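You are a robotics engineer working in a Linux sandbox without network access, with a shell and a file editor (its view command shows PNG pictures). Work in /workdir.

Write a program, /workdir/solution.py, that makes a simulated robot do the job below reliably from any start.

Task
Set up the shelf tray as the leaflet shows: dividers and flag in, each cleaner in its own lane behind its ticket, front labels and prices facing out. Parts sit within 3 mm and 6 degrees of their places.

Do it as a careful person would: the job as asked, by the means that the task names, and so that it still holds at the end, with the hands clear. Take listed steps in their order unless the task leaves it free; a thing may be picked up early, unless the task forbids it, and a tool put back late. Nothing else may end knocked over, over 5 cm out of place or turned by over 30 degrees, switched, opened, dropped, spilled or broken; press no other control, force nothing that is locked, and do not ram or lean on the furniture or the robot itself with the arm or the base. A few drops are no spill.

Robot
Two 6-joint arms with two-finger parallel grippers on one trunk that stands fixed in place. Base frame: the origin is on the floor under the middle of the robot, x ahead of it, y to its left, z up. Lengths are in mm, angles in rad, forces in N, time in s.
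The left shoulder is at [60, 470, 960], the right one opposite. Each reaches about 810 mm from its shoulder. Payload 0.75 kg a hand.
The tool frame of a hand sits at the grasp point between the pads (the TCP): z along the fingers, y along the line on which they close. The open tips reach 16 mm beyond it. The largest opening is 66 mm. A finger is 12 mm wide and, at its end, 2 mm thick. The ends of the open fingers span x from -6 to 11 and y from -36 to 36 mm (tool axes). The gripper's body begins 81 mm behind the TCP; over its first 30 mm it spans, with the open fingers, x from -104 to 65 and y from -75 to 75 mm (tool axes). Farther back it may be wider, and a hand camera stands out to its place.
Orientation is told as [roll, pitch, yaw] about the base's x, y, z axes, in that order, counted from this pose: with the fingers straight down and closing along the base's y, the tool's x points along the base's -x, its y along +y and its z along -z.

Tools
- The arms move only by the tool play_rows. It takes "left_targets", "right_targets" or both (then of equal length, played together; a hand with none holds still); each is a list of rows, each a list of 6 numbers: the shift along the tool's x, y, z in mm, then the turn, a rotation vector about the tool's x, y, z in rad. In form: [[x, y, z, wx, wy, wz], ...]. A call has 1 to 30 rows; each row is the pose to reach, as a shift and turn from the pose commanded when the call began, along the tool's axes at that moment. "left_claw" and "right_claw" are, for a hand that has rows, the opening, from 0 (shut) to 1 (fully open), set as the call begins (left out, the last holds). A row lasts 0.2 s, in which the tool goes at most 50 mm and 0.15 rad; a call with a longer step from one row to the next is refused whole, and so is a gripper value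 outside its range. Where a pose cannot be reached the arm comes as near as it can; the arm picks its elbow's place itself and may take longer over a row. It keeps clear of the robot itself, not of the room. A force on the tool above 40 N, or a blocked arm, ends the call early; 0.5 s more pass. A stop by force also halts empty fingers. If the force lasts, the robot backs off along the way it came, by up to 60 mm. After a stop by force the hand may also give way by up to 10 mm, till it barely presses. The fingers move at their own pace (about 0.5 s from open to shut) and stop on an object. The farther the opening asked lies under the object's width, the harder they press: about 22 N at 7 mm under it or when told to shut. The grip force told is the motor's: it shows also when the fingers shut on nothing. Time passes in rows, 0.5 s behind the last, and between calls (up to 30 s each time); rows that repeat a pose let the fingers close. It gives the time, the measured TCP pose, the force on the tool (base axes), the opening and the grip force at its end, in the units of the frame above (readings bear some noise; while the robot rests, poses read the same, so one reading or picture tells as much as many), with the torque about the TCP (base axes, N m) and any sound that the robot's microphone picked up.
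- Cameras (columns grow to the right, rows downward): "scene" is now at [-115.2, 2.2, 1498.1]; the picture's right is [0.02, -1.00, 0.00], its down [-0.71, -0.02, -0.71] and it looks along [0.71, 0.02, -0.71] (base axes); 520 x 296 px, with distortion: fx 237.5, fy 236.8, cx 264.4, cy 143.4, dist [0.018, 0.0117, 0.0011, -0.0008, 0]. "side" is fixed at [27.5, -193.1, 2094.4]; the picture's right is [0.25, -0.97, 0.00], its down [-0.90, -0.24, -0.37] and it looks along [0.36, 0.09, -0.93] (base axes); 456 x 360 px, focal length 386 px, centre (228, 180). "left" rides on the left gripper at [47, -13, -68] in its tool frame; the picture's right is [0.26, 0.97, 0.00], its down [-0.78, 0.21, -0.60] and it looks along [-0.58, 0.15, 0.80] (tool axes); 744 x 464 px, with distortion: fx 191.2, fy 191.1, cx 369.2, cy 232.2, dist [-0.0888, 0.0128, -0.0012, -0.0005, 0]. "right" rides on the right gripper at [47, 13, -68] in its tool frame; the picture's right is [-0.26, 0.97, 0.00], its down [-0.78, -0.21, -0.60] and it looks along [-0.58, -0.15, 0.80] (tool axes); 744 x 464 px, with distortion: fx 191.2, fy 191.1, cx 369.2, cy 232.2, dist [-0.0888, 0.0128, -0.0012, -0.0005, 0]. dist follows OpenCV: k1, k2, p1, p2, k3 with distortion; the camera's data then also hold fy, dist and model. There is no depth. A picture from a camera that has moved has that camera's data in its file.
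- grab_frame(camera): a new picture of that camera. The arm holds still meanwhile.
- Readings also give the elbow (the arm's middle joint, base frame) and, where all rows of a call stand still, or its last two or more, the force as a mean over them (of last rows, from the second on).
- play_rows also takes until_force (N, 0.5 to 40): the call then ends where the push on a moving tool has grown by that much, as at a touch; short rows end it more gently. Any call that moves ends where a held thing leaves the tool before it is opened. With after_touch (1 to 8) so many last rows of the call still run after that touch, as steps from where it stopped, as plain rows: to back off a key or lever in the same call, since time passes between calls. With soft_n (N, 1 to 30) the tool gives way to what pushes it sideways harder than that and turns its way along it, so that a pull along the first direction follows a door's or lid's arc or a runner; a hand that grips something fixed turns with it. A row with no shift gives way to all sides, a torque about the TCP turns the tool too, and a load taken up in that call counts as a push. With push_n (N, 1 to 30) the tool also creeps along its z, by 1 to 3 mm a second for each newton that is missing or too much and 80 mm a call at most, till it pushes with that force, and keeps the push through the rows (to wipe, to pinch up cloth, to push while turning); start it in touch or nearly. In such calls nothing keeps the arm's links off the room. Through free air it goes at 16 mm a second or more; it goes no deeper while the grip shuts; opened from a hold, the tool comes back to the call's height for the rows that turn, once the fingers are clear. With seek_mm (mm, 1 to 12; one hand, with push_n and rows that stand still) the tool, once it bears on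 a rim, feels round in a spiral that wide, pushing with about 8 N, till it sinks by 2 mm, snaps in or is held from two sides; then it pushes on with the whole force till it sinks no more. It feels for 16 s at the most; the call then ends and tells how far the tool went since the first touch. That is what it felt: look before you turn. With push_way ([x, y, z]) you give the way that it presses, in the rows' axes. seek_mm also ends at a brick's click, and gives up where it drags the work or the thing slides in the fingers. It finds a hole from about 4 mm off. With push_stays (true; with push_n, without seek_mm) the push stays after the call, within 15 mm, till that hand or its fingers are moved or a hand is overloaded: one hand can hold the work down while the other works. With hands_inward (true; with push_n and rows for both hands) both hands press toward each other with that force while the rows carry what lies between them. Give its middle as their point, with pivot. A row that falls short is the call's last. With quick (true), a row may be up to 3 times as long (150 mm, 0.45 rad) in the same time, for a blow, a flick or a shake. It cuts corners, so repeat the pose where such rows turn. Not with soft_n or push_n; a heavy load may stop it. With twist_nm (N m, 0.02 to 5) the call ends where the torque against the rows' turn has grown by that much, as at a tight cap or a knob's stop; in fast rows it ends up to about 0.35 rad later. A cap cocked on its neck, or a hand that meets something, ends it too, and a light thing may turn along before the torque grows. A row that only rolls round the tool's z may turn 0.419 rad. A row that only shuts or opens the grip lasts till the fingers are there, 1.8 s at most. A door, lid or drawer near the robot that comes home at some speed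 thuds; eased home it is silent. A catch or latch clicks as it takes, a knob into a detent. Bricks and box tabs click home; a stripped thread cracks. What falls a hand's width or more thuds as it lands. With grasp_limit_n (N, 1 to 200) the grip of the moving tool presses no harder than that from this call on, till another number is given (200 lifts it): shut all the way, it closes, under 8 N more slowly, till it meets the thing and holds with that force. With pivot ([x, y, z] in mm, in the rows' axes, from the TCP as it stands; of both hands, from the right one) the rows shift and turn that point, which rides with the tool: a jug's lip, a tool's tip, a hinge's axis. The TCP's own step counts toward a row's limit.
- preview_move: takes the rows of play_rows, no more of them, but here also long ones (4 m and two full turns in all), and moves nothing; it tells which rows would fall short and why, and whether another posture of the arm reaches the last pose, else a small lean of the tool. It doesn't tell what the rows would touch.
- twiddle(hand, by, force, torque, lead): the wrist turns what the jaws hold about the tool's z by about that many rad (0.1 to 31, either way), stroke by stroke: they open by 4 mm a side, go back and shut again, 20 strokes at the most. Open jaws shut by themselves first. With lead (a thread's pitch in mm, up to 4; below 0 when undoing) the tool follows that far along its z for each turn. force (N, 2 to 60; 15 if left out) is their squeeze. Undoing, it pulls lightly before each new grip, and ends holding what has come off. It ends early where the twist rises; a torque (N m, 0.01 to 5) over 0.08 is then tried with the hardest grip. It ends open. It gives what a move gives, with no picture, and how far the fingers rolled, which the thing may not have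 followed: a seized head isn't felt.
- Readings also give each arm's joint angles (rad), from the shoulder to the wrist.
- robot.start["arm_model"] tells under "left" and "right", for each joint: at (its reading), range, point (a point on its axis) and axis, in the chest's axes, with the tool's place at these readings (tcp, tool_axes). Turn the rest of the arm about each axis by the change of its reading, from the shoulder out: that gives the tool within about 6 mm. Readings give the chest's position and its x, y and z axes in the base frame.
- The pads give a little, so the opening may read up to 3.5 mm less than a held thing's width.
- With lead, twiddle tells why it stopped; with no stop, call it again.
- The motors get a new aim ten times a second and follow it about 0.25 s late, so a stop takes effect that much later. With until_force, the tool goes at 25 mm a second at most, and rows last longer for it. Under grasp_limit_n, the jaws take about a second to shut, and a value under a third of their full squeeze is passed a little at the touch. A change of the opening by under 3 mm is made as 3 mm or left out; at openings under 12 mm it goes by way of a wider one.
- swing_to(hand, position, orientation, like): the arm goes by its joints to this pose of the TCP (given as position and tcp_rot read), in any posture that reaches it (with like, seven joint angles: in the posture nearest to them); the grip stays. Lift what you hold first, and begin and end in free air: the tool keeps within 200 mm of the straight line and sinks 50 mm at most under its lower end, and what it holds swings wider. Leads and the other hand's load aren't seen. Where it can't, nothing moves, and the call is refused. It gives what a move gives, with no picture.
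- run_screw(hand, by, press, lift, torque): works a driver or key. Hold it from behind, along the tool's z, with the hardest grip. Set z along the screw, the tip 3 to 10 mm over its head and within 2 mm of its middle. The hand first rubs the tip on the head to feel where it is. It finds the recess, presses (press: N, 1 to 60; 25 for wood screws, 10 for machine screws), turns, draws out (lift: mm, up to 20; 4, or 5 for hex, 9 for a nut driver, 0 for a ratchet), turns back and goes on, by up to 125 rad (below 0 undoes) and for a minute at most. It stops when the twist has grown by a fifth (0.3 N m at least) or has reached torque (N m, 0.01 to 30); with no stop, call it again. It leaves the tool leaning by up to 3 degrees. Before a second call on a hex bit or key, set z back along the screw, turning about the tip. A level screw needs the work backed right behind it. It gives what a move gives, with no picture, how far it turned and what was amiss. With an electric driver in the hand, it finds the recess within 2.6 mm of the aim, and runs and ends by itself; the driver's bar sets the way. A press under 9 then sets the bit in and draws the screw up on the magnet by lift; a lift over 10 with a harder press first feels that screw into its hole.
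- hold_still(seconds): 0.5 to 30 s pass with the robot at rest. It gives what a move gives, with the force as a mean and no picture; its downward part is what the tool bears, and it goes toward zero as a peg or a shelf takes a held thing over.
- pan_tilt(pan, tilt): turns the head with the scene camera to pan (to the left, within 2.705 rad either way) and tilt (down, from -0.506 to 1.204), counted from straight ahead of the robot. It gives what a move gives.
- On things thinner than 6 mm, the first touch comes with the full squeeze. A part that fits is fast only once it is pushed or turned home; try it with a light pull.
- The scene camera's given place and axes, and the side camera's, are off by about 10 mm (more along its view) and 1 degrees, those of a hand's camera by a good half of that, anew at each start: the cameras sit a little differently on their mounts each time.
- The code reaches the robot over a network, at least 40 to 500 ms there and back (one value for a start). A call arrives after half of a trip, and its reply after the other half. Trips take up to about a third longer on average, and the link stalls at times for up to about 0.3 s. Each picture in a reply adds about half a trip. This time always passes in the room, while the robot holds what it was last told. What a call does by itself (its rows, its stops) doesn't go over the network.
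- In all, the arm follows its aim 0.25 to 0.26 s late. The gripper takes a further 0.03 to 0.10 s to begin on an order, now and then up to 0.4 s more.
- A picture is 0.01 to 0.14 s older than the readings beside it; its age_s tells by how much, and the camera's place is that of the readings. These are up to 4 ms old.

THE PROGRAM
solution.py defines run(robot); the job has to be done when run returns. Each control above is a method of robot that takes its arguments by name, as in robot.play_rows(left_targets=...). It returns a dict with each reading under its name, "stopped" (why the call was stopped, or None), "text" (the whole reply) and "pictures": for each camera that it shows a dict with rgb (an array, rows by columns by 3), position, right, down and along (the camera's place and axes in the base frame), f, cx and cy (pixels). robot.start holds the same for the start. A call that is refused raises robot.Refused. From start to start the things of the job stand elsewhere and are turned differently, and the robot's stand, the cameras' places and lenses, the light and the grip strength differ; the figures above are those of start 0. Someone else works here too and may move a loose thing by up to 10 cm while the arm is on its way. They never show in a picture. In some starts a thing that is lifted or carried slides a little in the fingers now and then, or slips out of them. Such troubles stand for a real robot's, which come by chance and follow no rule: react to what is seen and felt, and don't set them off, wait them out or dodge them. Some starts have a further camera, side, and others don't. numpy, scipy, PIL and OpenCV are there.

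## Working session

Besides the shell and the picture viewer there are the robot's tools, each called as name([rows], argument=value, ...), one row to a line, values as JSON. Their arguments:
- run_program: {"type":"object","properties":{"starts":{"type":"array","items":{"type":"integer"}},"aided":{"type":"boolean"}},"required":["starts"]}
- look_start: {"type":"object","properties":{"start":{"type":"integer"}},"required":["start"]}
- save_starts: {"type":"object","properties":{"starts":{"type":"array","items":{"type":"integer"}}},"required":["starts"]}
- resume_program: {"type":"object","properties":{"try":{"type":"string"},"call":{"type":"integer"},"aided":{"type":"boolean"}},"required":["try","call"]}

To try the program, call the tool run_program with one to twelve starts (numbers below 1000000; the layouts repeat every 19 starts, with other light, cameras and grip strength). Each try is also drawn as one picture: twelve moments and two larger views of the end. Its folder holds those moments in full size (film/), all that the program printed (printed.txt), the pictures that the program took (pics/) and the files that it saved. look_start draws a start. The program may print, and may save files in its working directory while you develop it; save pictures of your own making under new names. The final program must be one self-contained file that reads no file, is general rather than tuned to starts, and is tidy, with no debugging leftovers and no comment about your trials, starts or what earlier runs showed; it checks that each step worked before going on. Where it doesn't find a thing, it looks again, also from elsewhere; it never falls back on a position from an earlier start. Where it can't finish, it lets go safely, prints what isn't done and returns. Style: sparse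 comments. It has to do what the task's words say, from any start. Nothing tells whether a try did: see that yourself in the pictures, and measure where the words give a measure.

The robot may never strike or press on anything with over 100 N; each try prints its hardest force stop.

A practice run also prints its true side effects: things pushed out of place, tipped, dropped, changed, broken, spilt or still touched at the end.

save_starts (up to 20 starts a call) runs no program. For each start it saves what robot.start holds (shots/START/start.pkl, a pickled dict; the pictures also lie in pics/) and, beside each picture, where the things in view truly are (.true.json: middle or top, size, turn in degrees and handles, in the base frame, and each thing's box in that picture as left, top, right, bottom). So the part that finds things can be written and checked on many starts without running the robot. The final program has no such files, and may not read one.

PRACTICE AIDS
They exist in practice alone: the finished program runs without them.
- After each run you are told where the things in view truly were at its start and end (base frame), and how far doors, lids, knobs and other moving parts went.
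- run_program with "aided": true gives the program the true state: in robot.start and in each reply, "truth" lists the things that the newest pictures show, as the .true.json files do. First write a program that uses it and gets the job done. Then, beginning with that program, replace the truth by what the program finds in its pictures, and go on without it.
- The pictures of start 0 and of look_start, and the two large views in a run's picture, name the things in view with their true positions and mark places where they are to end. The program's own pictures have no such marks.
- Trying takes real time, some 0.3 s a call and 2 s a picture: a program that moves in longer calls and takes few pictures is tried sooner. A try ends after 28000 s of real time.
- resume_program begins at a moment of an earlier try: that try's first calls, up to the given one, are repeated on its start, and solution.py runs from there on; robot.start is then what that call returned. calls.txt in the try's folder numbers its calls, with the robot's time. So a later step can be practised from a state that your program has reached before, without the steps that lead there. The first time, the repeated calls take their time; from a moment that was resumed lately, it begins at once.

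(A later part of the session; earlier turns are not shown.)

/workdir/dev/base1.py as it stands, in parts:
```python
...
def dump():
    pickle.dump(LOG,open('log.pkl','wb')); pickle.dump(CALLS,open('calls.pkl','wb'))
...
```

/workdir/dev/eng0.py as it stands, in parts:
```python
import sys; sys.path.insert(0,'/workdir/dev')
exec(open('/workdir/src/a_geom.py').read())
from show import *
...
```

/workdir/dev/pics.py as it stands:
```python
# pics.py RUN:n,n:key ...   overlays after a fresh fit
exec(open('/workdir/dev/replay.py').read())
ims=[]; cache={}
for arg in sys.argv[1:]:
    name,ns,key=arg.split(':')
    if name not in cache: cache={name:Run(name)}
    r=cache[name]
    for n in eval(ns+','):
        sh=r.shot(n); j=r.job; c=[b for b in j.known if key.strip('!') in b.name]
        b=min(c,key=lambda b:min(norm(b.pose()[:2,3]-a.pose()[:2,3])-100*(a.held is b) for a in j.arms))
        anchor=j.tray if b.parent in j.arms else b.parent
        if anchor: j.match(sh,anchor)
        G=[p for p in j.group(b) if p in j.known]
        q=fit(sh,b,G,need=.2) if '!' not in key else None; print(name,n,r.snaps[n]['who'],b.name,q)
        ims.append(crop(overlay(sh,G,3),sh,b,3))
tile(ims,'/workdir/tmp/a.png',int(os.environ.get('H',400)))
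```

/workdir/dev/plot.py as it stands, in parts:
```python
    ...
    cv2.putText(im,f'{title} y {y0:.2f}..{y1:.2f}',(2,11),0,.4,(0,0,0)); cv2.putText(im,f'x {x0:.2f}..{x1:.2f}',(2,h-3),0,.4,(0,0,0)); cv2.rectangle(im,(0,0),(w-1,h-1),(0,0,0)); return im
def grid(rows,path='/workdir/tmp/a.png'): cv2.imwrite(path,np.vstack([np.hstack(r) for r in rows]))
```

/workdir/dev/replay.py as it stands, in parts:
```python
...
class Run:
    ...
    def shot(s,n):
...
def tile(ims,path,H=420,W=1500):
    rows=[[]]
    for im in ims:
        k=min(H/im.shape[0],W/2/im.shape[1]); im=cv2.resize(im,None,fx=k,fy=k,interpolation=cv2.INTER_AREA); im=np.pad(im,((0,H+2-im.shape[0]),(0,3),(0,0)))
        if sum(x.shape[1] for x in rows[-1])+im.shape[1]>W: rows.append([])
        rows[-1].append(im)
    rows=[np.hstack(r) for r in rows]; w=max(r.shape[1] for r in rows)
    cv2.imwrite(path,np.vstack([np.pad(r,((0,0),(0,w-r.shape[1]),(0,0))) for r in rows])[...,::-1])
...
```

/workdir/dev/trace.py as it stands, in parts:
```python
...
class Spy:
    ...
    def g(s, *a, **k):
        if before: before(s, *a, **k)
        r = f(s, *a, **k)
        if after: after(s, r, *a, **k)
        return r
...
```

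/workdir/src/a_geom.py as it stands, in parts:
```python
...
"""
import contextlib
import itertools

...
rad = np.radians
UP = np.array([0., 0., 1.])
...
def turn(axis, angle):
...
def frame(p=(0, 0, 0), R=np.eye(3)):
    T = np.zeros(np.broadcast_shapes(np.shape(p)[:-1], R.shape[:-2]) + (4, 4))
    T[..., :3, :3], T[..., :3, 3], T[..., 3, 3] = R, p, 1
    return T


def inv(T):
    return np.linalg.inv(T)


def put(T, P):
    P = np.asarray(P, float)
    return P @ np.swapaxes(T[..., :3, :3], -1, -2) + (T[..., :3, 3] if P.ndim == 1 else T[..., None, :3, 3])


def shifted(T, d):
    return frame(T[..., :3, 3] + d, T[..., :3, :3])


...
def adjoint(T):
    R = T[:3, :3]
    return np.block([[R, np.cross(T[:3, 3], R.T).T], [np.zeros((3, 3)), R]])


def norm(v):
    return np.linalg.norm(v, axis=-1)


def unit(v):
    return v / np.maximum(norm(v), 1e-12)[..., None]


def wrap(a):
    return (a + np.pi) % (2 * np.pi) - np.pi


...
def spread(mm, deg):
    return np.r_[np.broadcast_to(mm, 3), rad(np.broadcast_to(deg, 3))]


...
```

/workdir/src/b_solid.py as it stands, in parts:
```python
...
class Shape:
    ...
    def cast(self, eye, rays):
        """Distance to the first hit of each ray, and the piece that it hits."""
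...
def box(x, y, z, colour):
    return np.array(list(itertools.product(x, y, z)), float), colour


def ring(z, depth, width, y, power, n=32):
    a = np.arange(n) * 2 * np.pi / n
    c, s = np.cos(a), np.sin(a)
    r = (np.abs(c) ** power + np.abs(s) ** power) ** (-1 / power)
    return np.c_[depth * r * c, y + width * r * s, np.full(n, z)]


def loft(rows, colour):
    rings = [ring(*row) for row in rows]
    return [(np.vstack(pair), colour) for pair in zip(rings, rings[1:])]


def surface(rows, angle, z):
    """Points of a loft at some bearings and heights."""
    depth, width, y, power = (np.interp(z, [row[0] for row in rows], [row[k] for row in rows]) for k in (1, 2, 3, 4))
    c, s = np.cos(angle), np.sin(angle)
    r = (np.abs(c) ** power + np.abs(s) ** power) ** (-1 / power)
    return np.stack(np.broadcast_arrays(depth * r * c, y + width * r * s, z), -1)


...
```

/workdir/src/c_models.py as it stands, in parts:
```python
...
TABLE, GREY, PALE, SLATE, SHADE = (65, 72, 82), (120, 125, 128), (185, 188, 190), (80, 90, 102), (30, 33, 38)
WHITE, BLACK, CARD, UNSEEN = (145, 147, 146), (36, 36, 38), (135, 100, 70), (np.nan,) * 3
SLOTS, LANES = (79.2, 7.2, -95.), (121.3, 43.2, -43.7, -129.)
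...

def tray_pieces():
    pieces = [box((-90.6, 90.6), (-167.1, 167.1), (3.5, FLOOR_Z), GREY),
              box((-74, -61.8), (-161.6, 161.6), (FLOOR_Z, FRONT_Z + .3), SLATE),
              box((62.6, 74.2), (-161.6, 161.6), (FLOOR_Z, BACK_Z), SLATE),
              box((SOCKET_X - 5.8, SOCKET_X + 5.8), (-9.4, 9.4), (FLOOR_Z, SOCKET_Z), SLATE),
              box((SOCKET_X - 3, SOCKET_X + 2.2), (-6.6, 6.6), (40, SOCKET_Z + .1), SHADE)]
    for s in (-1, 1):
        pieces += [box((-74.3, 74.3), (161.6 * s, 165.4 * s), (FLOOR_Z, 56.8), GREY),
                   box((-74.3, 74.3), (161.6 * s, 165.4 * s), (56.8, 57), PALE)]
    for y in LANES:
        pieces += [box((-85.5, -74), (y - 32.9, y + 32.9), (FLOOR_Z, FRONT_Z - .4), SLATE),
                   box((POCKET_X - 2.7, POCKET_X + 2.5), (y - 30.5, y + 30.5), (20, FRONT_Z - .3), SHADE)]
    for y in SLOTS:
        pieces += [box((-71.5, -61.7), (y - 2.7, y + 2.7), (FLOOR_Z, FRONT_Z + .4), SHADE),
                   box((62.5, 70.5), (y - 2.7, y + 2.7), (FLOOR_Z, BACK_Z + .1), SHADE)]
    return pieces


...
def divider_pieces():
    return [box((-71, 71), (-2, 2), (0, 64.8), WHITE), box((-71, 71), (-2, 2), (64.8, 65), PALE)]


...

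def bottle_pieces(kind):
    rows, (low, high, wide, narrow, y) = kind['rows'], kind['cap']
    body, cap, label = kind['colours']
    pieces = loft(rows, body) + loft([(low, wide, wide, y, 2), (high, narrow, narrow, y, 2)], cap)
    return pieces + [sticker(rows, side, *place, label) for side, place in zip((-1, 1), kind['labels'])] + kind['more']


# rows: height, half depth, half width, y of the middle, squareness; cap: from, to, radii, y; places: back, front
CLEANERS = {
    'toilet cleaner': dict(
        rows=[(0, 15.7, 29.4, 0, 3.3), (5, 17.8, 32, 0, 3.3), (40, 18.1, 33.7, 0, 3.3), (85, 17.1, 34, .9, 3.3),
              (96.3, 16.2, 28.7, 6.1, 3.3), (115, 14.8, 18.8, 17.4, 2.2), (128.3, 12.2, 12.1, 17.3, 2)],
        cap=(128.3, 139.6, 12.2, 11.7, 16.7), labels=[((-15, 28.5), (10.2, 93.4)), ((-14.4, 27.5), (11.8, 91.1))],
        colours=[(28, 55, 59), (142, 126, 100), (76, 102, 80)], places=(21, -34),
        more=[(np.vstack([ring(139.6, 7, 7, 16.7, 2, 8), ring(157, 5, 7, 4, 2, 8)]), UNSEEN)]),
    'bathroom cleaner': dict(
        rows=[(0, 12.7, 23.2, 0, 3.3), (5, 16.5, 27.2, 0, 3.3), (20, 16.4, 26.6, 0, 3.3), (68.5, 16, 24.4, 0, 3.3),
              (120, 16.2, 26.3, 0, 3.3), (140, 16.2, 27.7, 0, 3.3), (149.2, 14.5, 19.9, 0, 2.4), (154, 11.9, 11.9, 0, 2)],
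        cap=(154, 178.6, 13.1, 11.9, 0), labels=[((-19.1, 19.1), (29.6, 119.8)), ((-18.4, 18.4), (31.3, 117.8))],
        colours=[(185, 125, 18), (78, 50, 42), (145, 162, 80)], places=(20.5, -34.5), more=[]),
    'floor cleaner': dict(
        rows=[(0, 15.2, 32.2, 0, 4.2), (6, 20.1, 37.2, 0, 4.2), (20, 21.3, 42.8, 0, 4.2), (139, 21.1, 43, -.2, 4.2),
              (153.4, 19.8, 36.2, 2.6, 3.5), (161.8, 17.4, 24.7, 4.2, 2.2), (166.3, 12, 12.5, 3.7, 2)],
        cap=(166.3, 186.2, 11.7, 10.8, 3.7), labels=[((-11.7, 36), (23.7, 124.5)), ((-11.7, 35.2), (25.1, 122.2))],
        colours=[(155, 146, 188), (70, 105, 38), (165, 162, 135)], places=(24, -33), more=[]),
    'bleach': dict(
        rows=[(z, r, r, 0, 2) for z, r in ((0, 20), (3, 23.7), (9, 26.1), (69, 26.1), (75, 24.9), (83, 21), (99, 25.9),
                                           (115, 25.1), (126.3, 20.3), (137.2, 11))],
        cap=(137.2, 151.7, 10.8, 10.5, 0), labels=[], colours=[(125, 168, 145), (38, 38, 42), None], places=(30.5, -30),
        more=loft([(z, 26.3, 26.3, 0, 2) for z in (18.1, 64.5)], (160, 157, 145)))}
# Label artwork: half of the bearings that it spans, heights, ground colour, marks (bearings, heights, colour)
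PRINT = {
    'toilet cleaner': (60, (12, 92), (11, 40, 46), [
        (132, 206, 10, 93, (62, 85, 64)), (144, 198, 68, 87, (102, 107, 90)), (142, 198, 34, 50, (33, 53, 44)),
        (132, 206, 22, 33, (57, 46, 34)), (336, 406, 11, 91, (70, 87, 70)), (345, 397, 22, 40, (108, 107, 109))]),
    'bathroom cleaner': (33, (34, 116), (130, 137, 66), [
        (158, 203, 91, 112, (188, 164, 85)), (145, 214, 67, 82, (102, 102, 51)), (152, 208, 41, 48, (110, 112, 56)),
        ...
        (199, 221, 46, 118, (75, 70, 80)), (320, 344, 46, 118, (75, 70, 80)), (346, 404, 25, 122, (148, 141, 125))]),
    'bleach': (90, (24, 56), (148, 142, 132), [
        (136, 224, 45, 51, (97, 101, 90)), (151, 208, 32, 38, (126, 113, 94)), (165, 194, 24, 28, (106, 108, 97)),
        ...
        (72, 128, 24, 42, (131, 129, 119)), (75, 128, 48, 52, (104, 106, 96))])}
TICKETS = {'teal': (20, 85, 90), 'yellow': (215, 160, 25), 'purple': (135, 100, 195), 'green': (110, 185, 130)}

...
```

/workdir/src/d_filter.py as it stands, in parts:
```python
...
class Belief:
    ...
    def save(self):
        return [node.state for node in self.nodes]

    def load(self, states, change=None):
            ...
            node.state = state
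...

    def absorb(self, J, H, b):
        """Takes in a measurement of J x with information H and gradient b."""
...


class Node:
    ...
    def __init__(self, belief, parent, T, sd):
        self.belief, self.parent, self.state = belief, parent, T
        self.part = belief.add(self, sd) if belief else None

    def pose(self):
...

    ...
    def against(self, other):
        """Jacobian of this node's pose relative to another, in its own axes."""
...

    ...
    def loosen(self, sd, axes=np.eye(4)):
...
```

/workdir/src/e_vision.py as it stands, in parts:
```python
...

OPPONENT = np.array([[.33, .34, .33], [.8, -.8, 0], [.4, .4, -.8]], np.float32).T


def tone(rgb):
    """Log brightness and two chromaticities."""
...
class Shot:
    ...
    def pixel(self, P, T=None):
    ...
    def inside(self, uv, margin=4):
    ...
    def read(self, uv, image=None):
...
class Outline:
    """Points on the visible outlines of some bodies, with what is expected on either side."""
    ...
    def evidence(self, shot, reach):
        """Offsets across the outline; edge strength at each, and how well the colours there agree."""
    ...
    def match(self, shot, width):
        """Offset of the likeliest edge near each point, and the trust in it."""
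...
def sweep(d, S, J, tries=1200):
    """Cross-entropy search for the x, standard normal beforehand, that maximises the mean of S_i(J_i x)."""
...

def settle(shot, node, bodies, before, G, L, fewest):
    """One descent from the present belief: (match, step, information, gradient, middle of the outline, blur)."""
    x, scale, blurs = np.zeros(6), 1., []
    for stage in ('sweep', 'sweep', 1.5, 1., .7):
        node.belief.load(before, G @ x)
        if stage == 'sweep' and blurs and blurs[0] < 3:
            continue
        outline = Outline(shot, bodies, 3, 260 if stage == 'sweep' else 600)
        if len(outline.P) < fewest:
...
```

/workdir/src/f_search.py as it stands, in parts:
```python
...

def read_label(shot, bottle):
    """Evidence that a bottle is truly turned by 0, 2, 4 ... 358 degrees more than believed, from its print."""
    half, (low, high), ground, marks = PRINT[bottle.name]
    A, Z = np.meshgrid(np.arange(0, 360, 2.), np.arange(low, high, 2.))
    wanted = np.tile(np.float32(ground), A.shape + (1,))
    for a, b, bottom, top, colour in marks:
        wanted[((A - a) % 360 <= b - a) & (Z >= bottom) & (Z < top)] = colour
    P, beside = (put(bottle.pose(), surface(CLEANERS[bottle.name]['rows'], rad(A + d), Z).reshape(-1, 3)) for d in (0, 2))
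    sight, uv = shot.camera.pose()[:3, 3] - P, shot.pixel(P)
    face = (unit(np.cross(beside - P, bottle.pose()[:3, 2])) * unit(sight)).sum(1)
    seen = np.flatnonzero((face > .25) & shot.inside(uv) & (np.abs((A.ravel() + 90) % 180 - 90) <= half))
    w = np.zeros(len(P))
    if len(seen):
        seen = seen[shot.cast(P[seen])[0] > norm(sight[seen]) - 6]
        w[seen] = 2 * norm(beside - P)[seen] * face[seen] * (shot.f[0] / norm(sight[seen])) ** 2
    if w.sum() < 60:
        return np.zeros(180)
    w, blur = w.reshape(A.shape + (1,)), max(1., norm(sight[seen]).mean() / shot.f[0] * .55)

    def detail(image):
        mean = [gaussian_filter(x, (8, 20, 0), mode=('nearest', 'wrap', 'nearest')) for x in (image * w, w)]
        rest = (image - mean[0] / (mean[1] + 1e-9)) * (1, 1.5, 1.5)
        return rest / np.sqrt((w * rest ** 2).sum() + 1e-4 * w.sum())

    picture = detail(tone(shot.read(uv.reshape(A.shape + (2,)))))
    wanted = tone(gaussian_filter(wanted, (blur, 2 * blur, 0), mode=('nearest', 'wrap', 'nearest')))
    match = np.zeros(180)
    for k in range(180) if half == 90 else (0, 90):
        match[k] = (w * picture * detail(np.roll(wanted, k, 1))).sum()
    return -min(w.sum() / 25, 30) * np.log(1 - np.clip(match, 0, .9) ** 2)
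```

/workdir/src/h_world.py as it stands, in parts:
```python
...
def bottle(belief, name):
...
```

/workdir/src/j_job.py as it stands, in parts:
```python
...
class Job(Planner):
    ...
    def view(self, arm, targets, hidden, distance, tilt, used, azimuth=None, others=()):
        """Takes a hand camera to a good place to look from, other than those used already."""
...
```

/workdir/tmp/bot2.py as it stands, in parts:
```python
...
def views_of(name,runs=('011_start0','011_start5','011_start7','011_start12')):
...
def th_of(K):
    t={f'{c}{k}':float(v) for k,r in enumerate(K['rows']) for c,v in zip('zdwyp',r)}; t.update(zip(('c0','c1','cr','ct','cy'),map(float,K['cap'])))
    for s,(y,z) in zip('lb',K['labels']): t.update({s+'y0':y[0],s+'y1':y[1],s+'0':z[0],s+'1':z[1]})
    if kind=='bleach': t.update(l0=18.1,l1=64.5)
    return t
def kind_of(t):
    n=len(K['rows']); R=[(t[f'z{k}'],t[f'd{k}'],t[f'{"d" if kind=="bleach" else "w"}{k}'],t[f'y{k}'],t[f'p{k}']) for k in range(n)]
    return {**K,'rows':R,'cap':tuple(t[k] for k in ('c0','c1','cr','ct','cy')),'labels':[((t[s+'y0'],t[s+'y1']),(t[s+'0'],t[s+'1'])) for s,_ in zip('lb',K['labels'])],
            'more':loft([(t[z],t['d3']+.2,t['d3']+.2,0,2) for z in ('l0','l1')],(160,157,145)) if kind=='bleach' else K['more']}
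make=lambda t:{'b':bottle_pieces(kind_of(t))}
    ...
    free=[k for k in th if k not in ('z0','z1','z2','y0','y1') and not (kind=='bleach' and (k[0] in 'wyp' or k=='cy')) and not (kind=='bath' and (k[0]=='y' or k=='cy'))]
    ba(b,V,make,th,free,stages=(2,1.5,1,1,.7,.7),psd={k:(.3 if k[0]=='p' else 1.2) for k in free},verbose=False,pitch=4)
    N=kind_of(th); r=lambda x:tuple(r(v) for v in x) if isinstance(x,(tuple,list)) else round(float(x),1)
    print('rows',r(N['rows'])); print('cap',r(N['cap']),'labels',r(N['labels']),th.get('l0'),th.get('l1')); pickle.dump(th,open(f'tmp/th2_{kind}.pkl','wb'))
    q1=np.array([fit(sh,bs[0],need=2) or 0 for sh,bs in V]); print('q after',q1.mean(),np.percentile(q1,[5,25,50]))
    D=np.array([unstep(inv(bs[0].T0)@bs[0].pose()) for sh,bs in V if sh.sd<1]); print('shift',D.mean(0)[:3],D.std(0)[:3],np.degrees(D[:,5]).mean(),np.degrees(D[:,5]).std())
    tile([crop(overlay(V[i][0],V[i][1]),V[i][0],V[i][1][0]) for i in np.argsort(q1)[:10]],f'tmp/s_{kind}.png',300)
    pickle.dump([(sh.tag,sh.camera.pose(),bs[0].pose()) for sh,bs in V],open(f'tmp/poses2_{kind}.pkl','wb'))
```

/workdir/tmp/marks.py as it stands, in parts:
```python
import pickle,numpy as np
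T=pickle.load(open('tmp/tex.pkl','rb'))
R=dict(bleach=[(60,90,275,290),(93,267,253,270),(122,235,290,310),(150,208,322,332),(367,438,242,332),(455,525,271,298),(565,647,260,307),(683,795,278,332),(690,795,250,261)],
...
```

View /workdir/tmp/s_toilet.png

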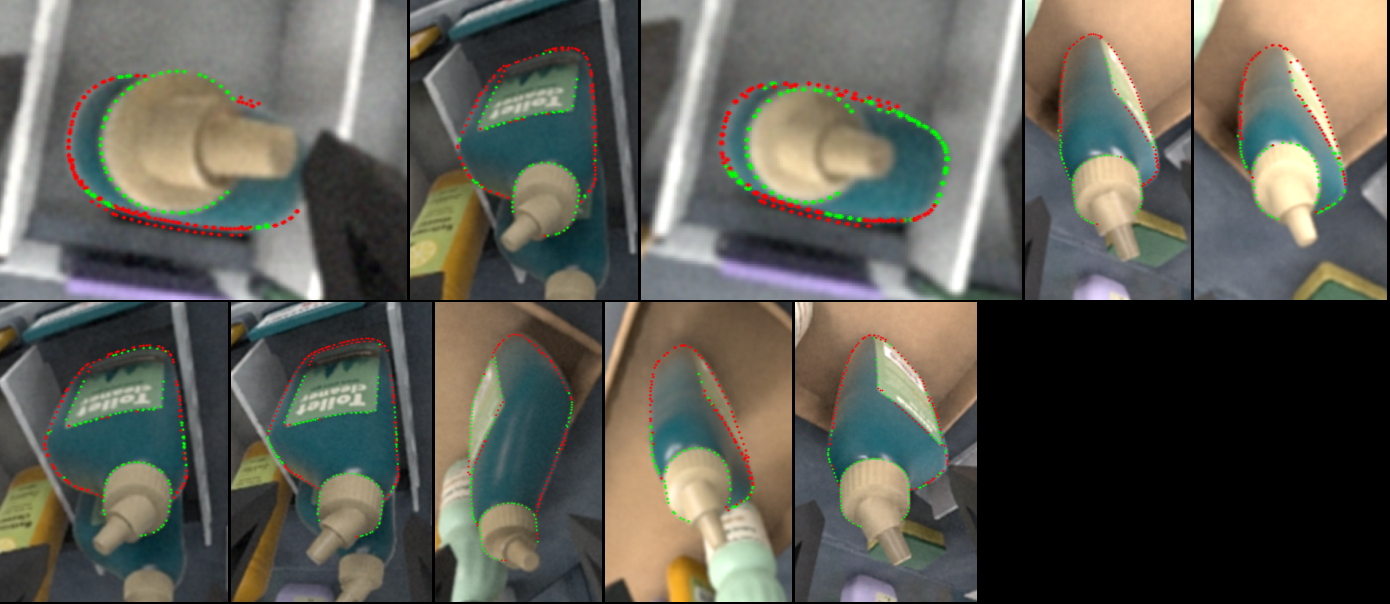

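```bash
cd /workdir && python3 - <<'E'
p='src/e_vision.py'; s=open(p).read()
old=s[s.index("def settle("):]
new='''def settle(shot, node, bodies, before, G, L):
    """One descent from the present belief; None if too little is in view."""
    x, scale, blurs = np.zeros(6), 1., []
    for stage in ('sweep', 'sweep', 1.5, 1., .7):
        node.belief.load(before, G @ x)
        if stage == 'sweep' and blurs and blurs[0] < 3:
            continue
        outline = Outline(shot, bodies, 3, 260 if stage == 'sweep' else 600)
        if len(outline.P) < 14:
            return None
        A, gain = outline.rows(node.pose()) @ L, norm(outline.gain)
        if stage == 'sweep':
            blurs.append(np.percentile(norm(A), 90) * scale)
            if blurs[-1] > 1.2:
                d, strength, gate = outline.evidence(shot, min(70, int(3 * blurs[-1]) + 4))
                x = x + scale * sweep(d, np.tanh(strength / 8) * gate, A * scale)
            scale = min(.35, 4 / blurs[-1] * scale)
            continue
        r, trust = outline.match(shot, stage)
        A, e = np.c_[A, SWELL * np.hypot(1, gain)], np.zeros(7)  # the last unknown is a swelling of the whole outline
        for _ in range(3):
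            w = trust / (1 + ((r - A @ e) / (.6 * stage)) ** 2) ** 2 / (.5 + (.35 * gain) ** 2)
            H = (A.T * w) @ A
            e = np.linalg.solve(H + np.eye(7), A.T @ (w * r) - np.r_[x, 0])
        x, r = x + e[:6], r - A @ e
    H = H[:6, :6] - np.outer(H[:6, 6], H[:6, 6]) / (H[6, 6] + 1)
    expected = np.clip(norm(outline.contrast) - .4, .15, 1)
    met = np.minimum(1, 1.6 * trust) * (np.abs(r) < 1 + .2 * gain)
    return Match((expected * met).sum() / (expected.sum() + 2) * (x @ x < 45), x, H,
                 put(inv(node.pose()), outline.P.mean(0)), blurs[0])


def examine(shot, node, bodies):
    """The best of a few descents, and the measurement that it amounts to."""
    belief, found = node.belief, []
    before, J = belief.save(), node.against(shot.camera)
    L = np.linalg.cholesky(J @ belief.P @ J.T + np.diag(spread(.01, .005) ** 2))
    for _ in range(4):
        new = settle(shot, node, bodies, before, belief.P @ J.T @ inv(L).T, L)
        if new is None:
            break
        again = found and norm(new.step - best.step) < .5
        found.append(new)
        best = max(found, key=lambda match: match.quality - .003 * match.step @ match.step)
        if again or new.blur < 3 or best.quality > .8:
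            break
    belief.load(before)
    if not found:
        return None, None
    floor = inv(L) @ adjoint(frame(best.middle)) * spread(.25, .12)
    soften = inv(np.eye(6) + best.information @ floor @ floor.T)
    return best.quality, (inv(L) @ J, soften @ best.information, soften @ (best.information + np.eye(6)) @ best.step)


def fit(shot, node, bodies, need, jump=None):
    """Fits the outlines of bodies by moving node. Returns how well they match; None if they are out of view.

    The filter takes the result in only if the match is as good as needed. With jump, the spread of a sudden slip
    and its axes, such a slip is assumed if it explains the picture clearly better.
    """
    belief = node.belief
    quality, measurement = examine(shot, node, bodies)
    if jump and quality is not None and quality < .8:
        calm = belief.P.copy()
        node.loosen(*jump)
        rival = examine(shot, node, bodies)
        if (rival[0] or 0) > max(need, quality + .09):
            (quality, measurement), node.jumps = rival, node.jumps + 1
        else:
            belief.P = calm
    if quality and quality >= need:
        belief.absorb(*measurement)
    return quality
'''
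s=s.replace(old,new)
s=s.replace("""[.4, .4, -.8]], np.float32).T
""","""[.4, .4, -.8]], np.float32).T
SWELL = .25
Match = collections.namedtuple('Match', 'quality step information middle blur')
""")
open(p,'w').write(s)
p='src/a_geom.py'; s=open(p).read()
s=s.replace("import contextlib\n","import collections\nimport contextlib\n",1); open(p,'w').write(s)
p='src/d_filter.py'; s=open(p).read()
s=s.replace("self.belief, self.parent, self.state = belief, parent, T\n","self.belief, self.parent, self.state, self.jumps = belief, parent, T, 0\n",1); open(p,'w').write(s)
p='src/b_solid.py'; s=open(p).read()
s=s.replace('''def surface(''','''def spout(ends, colour):
    """A cone between two rings, each given as height, y, radius and its tilt toward -y."""
    return np.vstack([ring(0, r, r, 0, 2, 16) @ turn(0, rad(tilt)).T + (0, y, z) for z, y, r, tilt in ends]), colour


def surface(''',1); open(p,'w').write(s)
p='src/c_models.py'; s=open(p).read()
a=s.index("CLEANERS = {"); b=s.index("# Label artwork")
s=s[:a]+'''CLEANERS = {
    'toilet cleaner': dict(
        rows=[(0, 13.3, 27.4, 0, 3.3), (5, 18.1, 31.1, 0, 3.2), (40, 18.2, 32.8, -.1, 3.7), (86.3, 16.3, 32.8, 1.2, 3.5),
              (94.6, 16.8, 29.7, 4.4, 3), (115.5, 14.3, 18.2, 16.7, 2.5), (128.1, 12.1, 11.9, 17.8, 2.1)],
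        cap=(128.8, 139.4, 12.4, 11.6, 16.5), labels=[((-15.2, 27.8), (11.9, 94)), ((-14.9, 27.4), (12.5, 91))],
        colours=[(28, 55, 59), TAN, (76, 102, 80)], places=(21, -34),
        more=[spout([(139.4, 16.5, 10, 0), (146.5, 13, 6.5, 35)], TAN), spout([(146.5, 13, 4.3, 35), (155, 7, 3.5, 35)], TAN)]),
    'bathroom cleaner': dict(
        rows=[(0, 12, 22.7, 0, 3.4), (5, 16.3, 27, 0, 3.2), (20, 16.6, 26.8, 0, 2.9), (68.7, 16.3, 24.3, 0, 3),
              (120.1, 16.5, 26.5, 0, 3.4), (140.7, 16.5, 27.1, 0, 2.9), (148.1, 15.2, 21.5, 0, 2.4), (153.5, 11.6, 11.6, 0, 2)],
        cap=(154.2, 178.8, 13.2, 11.7, 0), labels=[((-19.1, 19.3), (29.9, 119.2)), ((-18.4, 19.4), (31.1, 117.2))],
        colours=[(185, 125, 18), (78, 50, 42), (145, 162, 80)], places=(20.5, -34.5), more=[]),
    'floor cleaner': dict(
        rows=[(0, 14.8, 32.6, 0, 4.2), (6, 20.1, 37.9, 0, 4), (20, 21.5, 43, -.2, 4.1), (139.2, 21.2, 42.8, -.1, 4.3),
              (153.5, 19.8, 36.4, 2.7, 3.5), (161.3, 16.8, 26.1, 4.3, 2.4), (165.6, 12, 12.6, 3.7, 2.1)],
        cap=(166.4, 185.9, 11.8, 11, 3.7), labels=[((-12.2, 36), (22.7, 124.1)), ((-11.7, 35.2), (25.1, 122.2))],
        colours=[(155, 146, 188), (70, 105, 38), (165, 162, 135)], places=(24, -33), more=[]),
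    'bleach': dict(
        rows=[(z, r, r, 0, 2) for z, r in ((0, 18.9), (3, 23.4), (9, 25.7), (69.9, 26.1), (74, 25.3), (80.4, 22.3), (84.2, 21.1),
                                           (99.6, 25.7), (116.5, 24.6), (125.3, 20.7), (132.2, 15.4), (137.2, 9.7))],
        cap=(137.9, 151.9, 11, 10.5, 0), labels=[], colours=[(125, 168, 145), (38, 38, 42), None], places=(30.5, -30),
        more=loft([(z, 26.3, 26.3, 0, 2) for z in (18.2, 62.3)], (160, 157, 145)))}
'''+s[b:]
s=s.replace("WHITE, BLACK, CARD, UNSEEN = (145, 147, 146), (36, 36, 38), (135, 100, 70), (np.nan,) * 3","WHITE, BLACK, CARD, TAN, UNSEEN = (145, 147, 146), (36, 36, 38), (135, 100, 70), (142, 126, 100), (np.nan,) * 3")
s=s.replace("""    return [box((-71, 71), (-2, 2), (0, 64.8), WHITE), box((-71, 71), (-2, 2), (64.8, 65), PALE)]""",
"""    rims = [((-71, 71), (64.8, 65)), ((-71, -70.8), (0, 64.8)), ((70.8, 71), (0, 64.8))]
    return [box((-70.8, 70.8), (-2, 2), (0, 64.8), WHITE)] + [box(x, (-2, 2), z, PALE) for x, z in rims]""")
open(p,'w').write(s)
E
sed -i 's/fit(sh,bs\[0\],need=\([.0-9]*\))/fit(sh,bs[0],bs,\1)/g; /^if kind==.bleach.: K/d' tmp/bot2.py; sed -i 's/fit(sh,b,G,need=.2)/fit(sh,b,G,.2)/' dev/pics.py
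python3 - <<'E'
p='/workdir/tmp/bot2.py'; s=open(p).read()
s=s.replace("    if kind=='bleach': t.update(l0=18.1,l1=64.5)","    if kind=='bleach': t.update(l0=18.2,l1=62.3)\n    if kind=='toilet': t.update(n0=10.,nz=146.5,ny=13.,nr=6.5,nt=35.,sr=4.3,sz=155.,sy=7.,st=3.5)")
s=s.replace("if kind=='bleach' else K['more']}","if kind=='bleach' else [spout([(t['c1'],t['cy'],t['n0'],0),(t['nz'],t['ny'],t['nr'],t['nt'])],TAN),spout([(t['nz'],t['ny'],t['sr'],t['nt']),(t['sz'],t['sy'],t['st'],t['nt'])],TAN)] if kind=='toilet' else []}")
s=s.replace("psd={k:(.3 if k[0]=='p' else 1.2) for k in free}","psd={k:(.3 if k[0]=='p' else 10 if k=='nt' else 3 if k[0] in 'ns' else 1.2) for k in free}").replace("stages=(2,1.5,1,1,.7,.7)","stages=(3,3,2,2,1.5,1,1,.7,.7)")
s=s.replace("th.get('l0'),th.get('l1'))","{k:round(v,1) for k,v in th.items() if k[0] in 'ns'})").replace("np.argsort(q1)[:10]","np.argsort(q1)[:60:6]")
open(p,'w').write(s)
E
OMP_NUM_THREADS=1 python3 tmp/bot2.py toilet
```

```text
164 161 q 0.7025565338776173
rows ((0.0, 12.0, 26.4, 0.0, 3.3), (5.0, 18.2, 30.9, 0.0, 3.2), (40.0, 17.8, 32.4, -0.3, 3.9), (86.9, 16.2, 32.6, 1.2, 3.6), (94.6, 16.9, 30.0, 4.0, 2.9), (116.2, 14.1, 17.7, 16.6, 2.6), (128.3, 11.9, 12.0, 17.6, 2.1))
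cap (129.0, 139.4, 12.5, 11.6, 16.4) labels (((-15.4, 27.6), (12.6, 94.3)), ((-15.1, 27.2), (13.1, 91.2))) {'n0': np.float64(9.8), 'nz': np.float64(147.1), 'ny': np.float64(11.5), 'nr': np.float64(6.9), 'nt': np.float64(35.1), 'sr': np.float64(4.4), 'sz': np.float64(156.0), 'sy': np.float64(5.3), 'st': np.float64(3.4)}
q after 0.7386331167408887 [0.55 0.67 0.75]
shift [-0.09 -0.15  0.16] [0.62 0.67 0.39] 0.004712049262100755 0.21241317879109725
```

View /workdir/tmp/s_toilet.png

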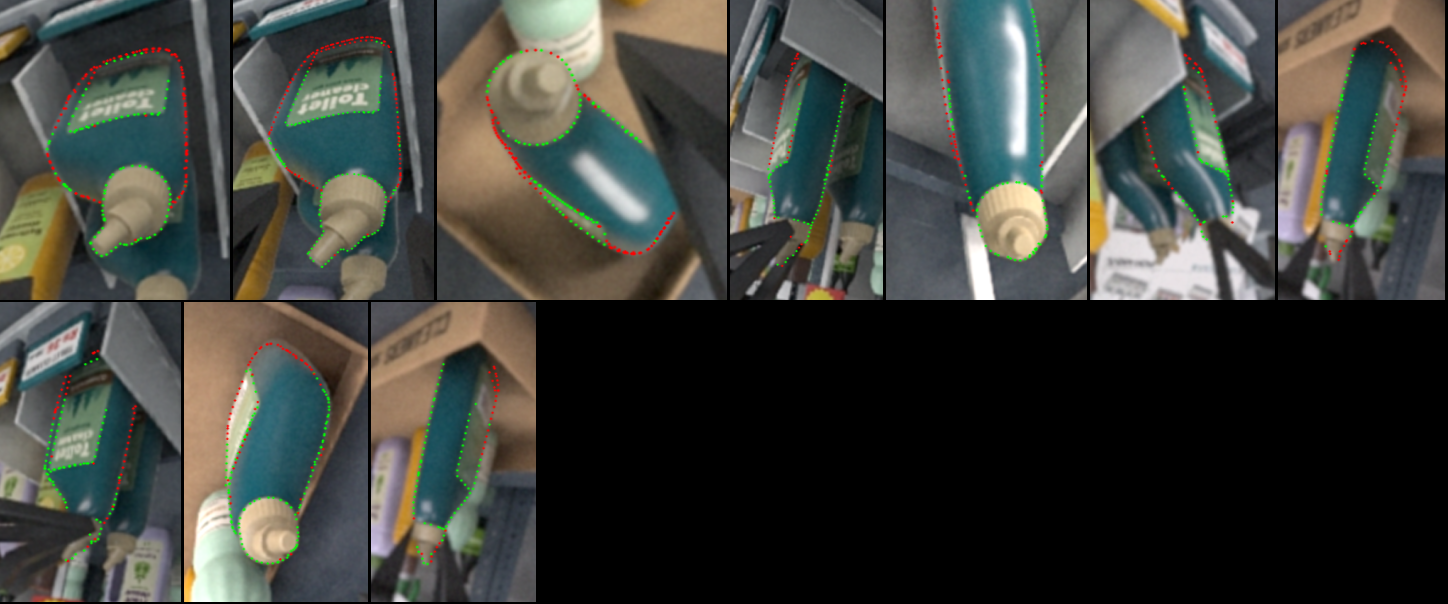

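```bash
cd /workdir && python3 - <<'E'
p='src/c_models.py'; s=open(p).read()
s=s.replace("more=[spout([(139.4, 16.5, 10, 0), (146.5, 13, 6.5, 35)], TAN), spout([(146.5, 13, 4.3, 35), (155, 7, 3.5, 35)], TAN)]),",
"more=[spout([(139.4, 16.5, 9.8, 0), (147.1, 11.5, 6.9, 35)]), spout([(147.1, 11.5, 4.4, 35), (156, 5.3, 3.4, 35)])]),")
s=s.replace("def tray_pieces():",'''def tray_pieces():''')
s=s.replace('''def bottle_pieces(kind):''','''def spout(ends):
    """A cone between two rings, each given as height, y, radius and its tilt toward -y."""
    return np.vstack([ring(0, r, r, 0, 2, 16) @ turn(0, rad(tilt)).T + (0, y, z) for z, y, r, tilt in ends]), TAN


def bottle_pieces(kind):''')
open(p,'w').write(s)
p='src/b_solid.py'; s=open(p).read()
a=s.index("def spout("); b=s.index("def surface("); s=s[:a]+s[b:]; open(p,'w').write(s)
E
sed -i 's/,TAN)/)/g' tmp/bot2.py
cat > tmp/tex2.py <<'E'
__name__='x'; exec(open('tmp/bot2.py').read())
b,V=views_of(name); poses={t:(C,T) for t,C,T in pickle.load(open(f'tmp/poses2_{kind}.pkl','rb'))}
A,Z=np.meshgrid(rad(np.arange(0,360,1.)),np.arange(70,10,-.5)); P=surface(K['rows'],A,Z); N=unit(np.cross(surface(K['rows'],A+.01,Z)-P,UP)); acc=np.zeros(P.shape); W=np.zeros(P.shape[:2])
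for sh,(body,) in V:
    if sh.tag not in poses: continue
    body.state=T=poses[sh.tag][1]; C=sh.camera.pose(); Q=put(T,P.reshape(-1,3)); uv=sh.pixel(Q); d=norm(C[:3,3]-Q); cos=(unit(C[:3,3]-Q)*(N.reshape(-1,3)@T[:3,:3].T)).sum(-1)
    w=(np.clip(cos-.25,0,1)**3*sh.inside(uv)*(sh.cast(Q)[0]>d-6)/(d/200)**3).reshape(A.shape); c=sh.read(uv.reshape(*A.shape,2)); lab=(Z>20)&(Z<60)
    base=[gaussian_filter(x,(30,15,0),mode=('nearest','wrap','nearest')) for x in (c*(w*lab)[...,None],(w*lab)[...,None])]
    acc+=w[...,None]*c/(base[0]/(base[1]+1e-12)+1e-6).mean(-1,keepdims=True)*130; W+=w
tex=acc/np.maximum(W,1e-9)[...,None]; old=pickle.load(open('tmp/tex.pkl','rb'))['bleach']; old=np.roll(old,90,1)[130:250]
half,(low,high),ground,marks=PRINT[name]; D=np.degrees(A); wanted=np.tile(np.float32(ground),A.shape+(1,))
for a,b_,bottom,top,colour in marks: wanted[((D-a)%360<=b_-a)&(Z>=bottom)&(Z<top)]=colour
cv2.imwrite('tmp/a.png',cv2.resize(np.clip(np.vstack([tex,old,wanted])*1.3,0,255).astype(np.uint8),None,fx=3,fy=2,interpolation=cv2.INTER_CUBIC)[...,::-1]); pickle.dump((tex,W),open('tmp/tex2.pkl','wb'))
E
OMP_NUM_THREADS=1 python3 tmp/tex2.py bleach
```

```text
(no output)
```

View /workdir/tmp/a.png

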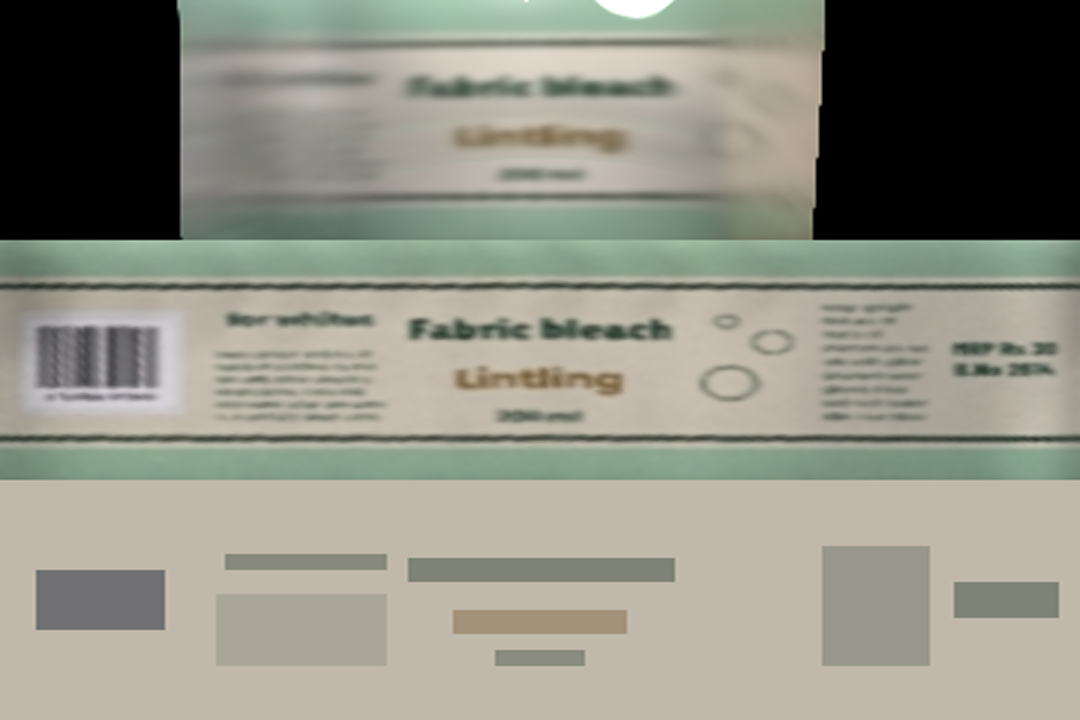

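```bash
cd /workdir && python3 - <<'E'
p='src/f_search.py'; s=open(p).read()
open('tmp/old_label.py','w').write(s[s.index("def read_label"):].replace("def read_label","def old_label").replace("PRINT[bottle.name]","OLD[bottle.name]"))
old=s[s.index("def read_label"):]
new='''def read_label(shot, bottle):
    """Evidence that a bottle is truly turned by 0, 2, 4 ... 358 degrees more than believed, from its print."""
    half, (low, high), ground, marks = PRINT[bottle.name]
    A, Z = np.meshgrid(np.arange(0, 360, 2.), np.arange(low, high, 1.5))
    wanted = np.tile(np.float32(ground), A.shape + (1,))
    for a, b, bottom, top, colour in marks:
        wanted[((A - a) % 360 <= b - a) & (Z >= bottom) & (Z < top)] = colour
    T, rows = bottle.pose(), CLEANERS[bottle.name]['rows']
    P, beside = (put(T, surface(rows, rad(A + d), Z).reshape(-1, 3)) for d in (0, 2))
    sight = shot.camera.pose()[:3, 3] - P
    face = (unit(np.cross(beside - P, T[:3, 2])) * unit(sight)).sum(1)
    seen = np.flatnonzero((face > .25) & shot.inside(shot.pixel(P)) & (np.abs((A.ravel() + 90) % 180 - 90) <= half))
    w = np.zeros(len(P))
    if len(seen):
        seen = seen[shot.cast(P[seen])[0] > norm(sight[seen]) - 6]
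        w[seen] = 1.5 * norm(beside - P)[seen] * face[seen] * (shot.f[0] / norm(sight[seen])) ** 2
    if w.sum() < 60:
        return np.zeros(180)
    blur = max(1., norm(sight[seen]).mean() / shot.f[0] * .6 / np.sqrt(face[seen].mean()))
    w = w.reshape(A.shape + (1,))

    def smooth(image, across, along):
        return gaussian_filter(image, (across, along, 0), mode=('nearest', 'wrap', 'nearest'))

    def detail(image):
        rest = (image - smooth(image * w, 10, 20) / cover) * (1, 1.5, 1.5) * np.sqrt(w)
        return rest.ravel() / np.sqrt((rest ** 2).sum() + 1e-4 * w.sum())

    cover, wanted = smooth(w, 10, 20) + 1e-9, tone(smooth(wanted, blur, 1.5 * blur))
    pictures = np.array([detail(tone(shot.read(shot.pixel(P + dz * T[:3, 2]).reshape(A.shape + (2,))))) for dz in range(-4, 5)])
    match = np.zeros(180)
    for k in range(180) if half == 90 else (0, 90):
        match[k] = (pictures @ detail(np.roll(wanted, k, 1))).max()
    return -min(w.sum() / 25, 30) * np.log(1 - np.clip(match, 0, .9) ** 2)
'''
open(p,'w').write(s.replace(old,new))
p='src/c_models.py'; s=open(p).read()
open('tmp/old_label.py','a').write('\n'+s[s.index("PRINT = {"):s.index("TICKETS = {")].replace("PRINT","OLD"))
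a=s.index("    'bleach': (90,"); b=s.index("TICKETS = {")
s=s[:a]+'''    'bleach': (90, (19, 61), (148, 142, 132), [
        (0, 360, 20, 21.5, (70, 75, 62)), (0, 360, 57.5, 59, (70, 75, 62)), (136, 224, 44.5, 50.5, (80, 87, 72)),
        (151, 208, 32, 38, (120, 103, 76)), (165, 194, 24.5, 27.5, (100, 104, 90)), (274, 307, 24, 54, (126, 123, 112)),
        (318, 352, 36, 45, (98, 101, 91)), (368, 421, 27, 52, (152, 148, 152)), (372, 414, 33, 48, (88, 87, 90)),
        (72, 128, 24, 42, (129, 126, 116)), (75, 125, 48, 52, (96, 99, 87))])}
'''+s[b:]
open(p,'w').write(s)
E
cat > tmp/lab3.py <<'E'
__name__='x'; exec(open('tmp/bot2.py').read()); exec(open('tmp/old_label.py').read())
b,V=views_of(name); poses={t:(C,T) for t,C,T in pickle.load(open(f'tmp/poses2_{kind}.pkl','rb'))}; g=np.random.default_rng(0); R={f:[] for f in (old_label,read_label)}; t={f:0 for f in R}
for sh,(body,) in V:
    if sh.tag not in poses: continue
    body.name=name; T=poses[sh.tag][1]; sight=unit(T[:3,3]+60*UP-sh.camera.pose()[:3,3])
    for k in range(2):
        body.state=shifted(T,sight*g.normal()*2.5+g.normal(size=3)*.5)
        for f in R:
            t0=time.time(); e=f(sh,body); t[f]+=time.time()-t0
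            if e.any():
                a=wrap(rad(2.*np.arange(180))); near=np.abs(a)<.4; R[f].append((e[near].max()-e[~near].max(),np.degrees(a[near][e[near].argmax()]),sh.tag))
for f,r in R.items():
    m=np.array([x[0] for x in r]); y=np.array([x[1] for x in r]); print(kind,f.__name__,len(r),'margin pct',np.percentile(m,[0,2,10,50,90]),'yaw err when >3',np.percentile(np.abs(y[m>3]),[50,90,100]),y[m>3].mean().round(1),f't {t[f]/len(r):.2f}',[x[2] for x in sorted(r)[:4]])
E
export OMP_NUM_THREADS=1; (python3 tmp/lab3.py bleach; python3 tmp/lab3.py jug) > tmp/o1.txt 2>&1 & (python3 tmp/lab3.py toilet; python3 tmp/lab3.py bath) > tmp/o2.txt 2>&1; wait; cat tmp/o1.txt tmp/o2.txt
```

```text
bleach old_label 150 margin pct [-8.35 -5.19 -3.19  2.33  9.26] yaw err when >3 [2. 2. 4.] -0.5 t 0.17 ['12:142', '12:142', '5:164', '12:143']
bleach read_label 152 margin pct [-3.53 -0.82 -0.12  4.7  10.49] yaw err when >3 [2. 2. 4.] -0.6 t 0.25 ['12:142', '12:142', '0:173', '5:228']
jug old_label 98 margin pct [-1.32  0.1  12.2  25.73 38.21] yaw err when >3 [0. 0. 0.] 0.0 t 0.03 ['12:131', '12:131', '0:165', '5:153']
jug read_label 98 margin pct [-0.37  0.88 15.59 29.1  40.62] yaw err when >3 [0. 0. 0.] 0.0 t 0.06 ['12:131', '12:131', '0:165', '0:165']
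toilet old_label 265 margin pct [-4.22 -0.57 12.26 29.37 39.71] yaw err when >3 [0. 0. 0.] 0.0 t 0.02 ['0:126', '0:126', '0:182', '5:168']
toilet read_label 266 margin pct [-2.03  0.12 11.52 32.38 41.47] yaw err when >3 [0. 0. 0.] 0.0 t 0.05 ['0:182', '0:126', '0:182', '0:126']
bath old_label 176 margin pct [ 1.02  1.86  2.99 11.8  17.13] yaw err when >3 [0. 0. 0.] 0.0 t 0.02 ['5:146', '5:190', '7:179', '5:187']
bath read_label 176 margin pct [ 1.29  2.    4.15 13.17 19.35] yaw err when >3 [0. 0. 0.] 0.0 t 0.05 ['5:146', '5:190', '5:146', '5:187']
```

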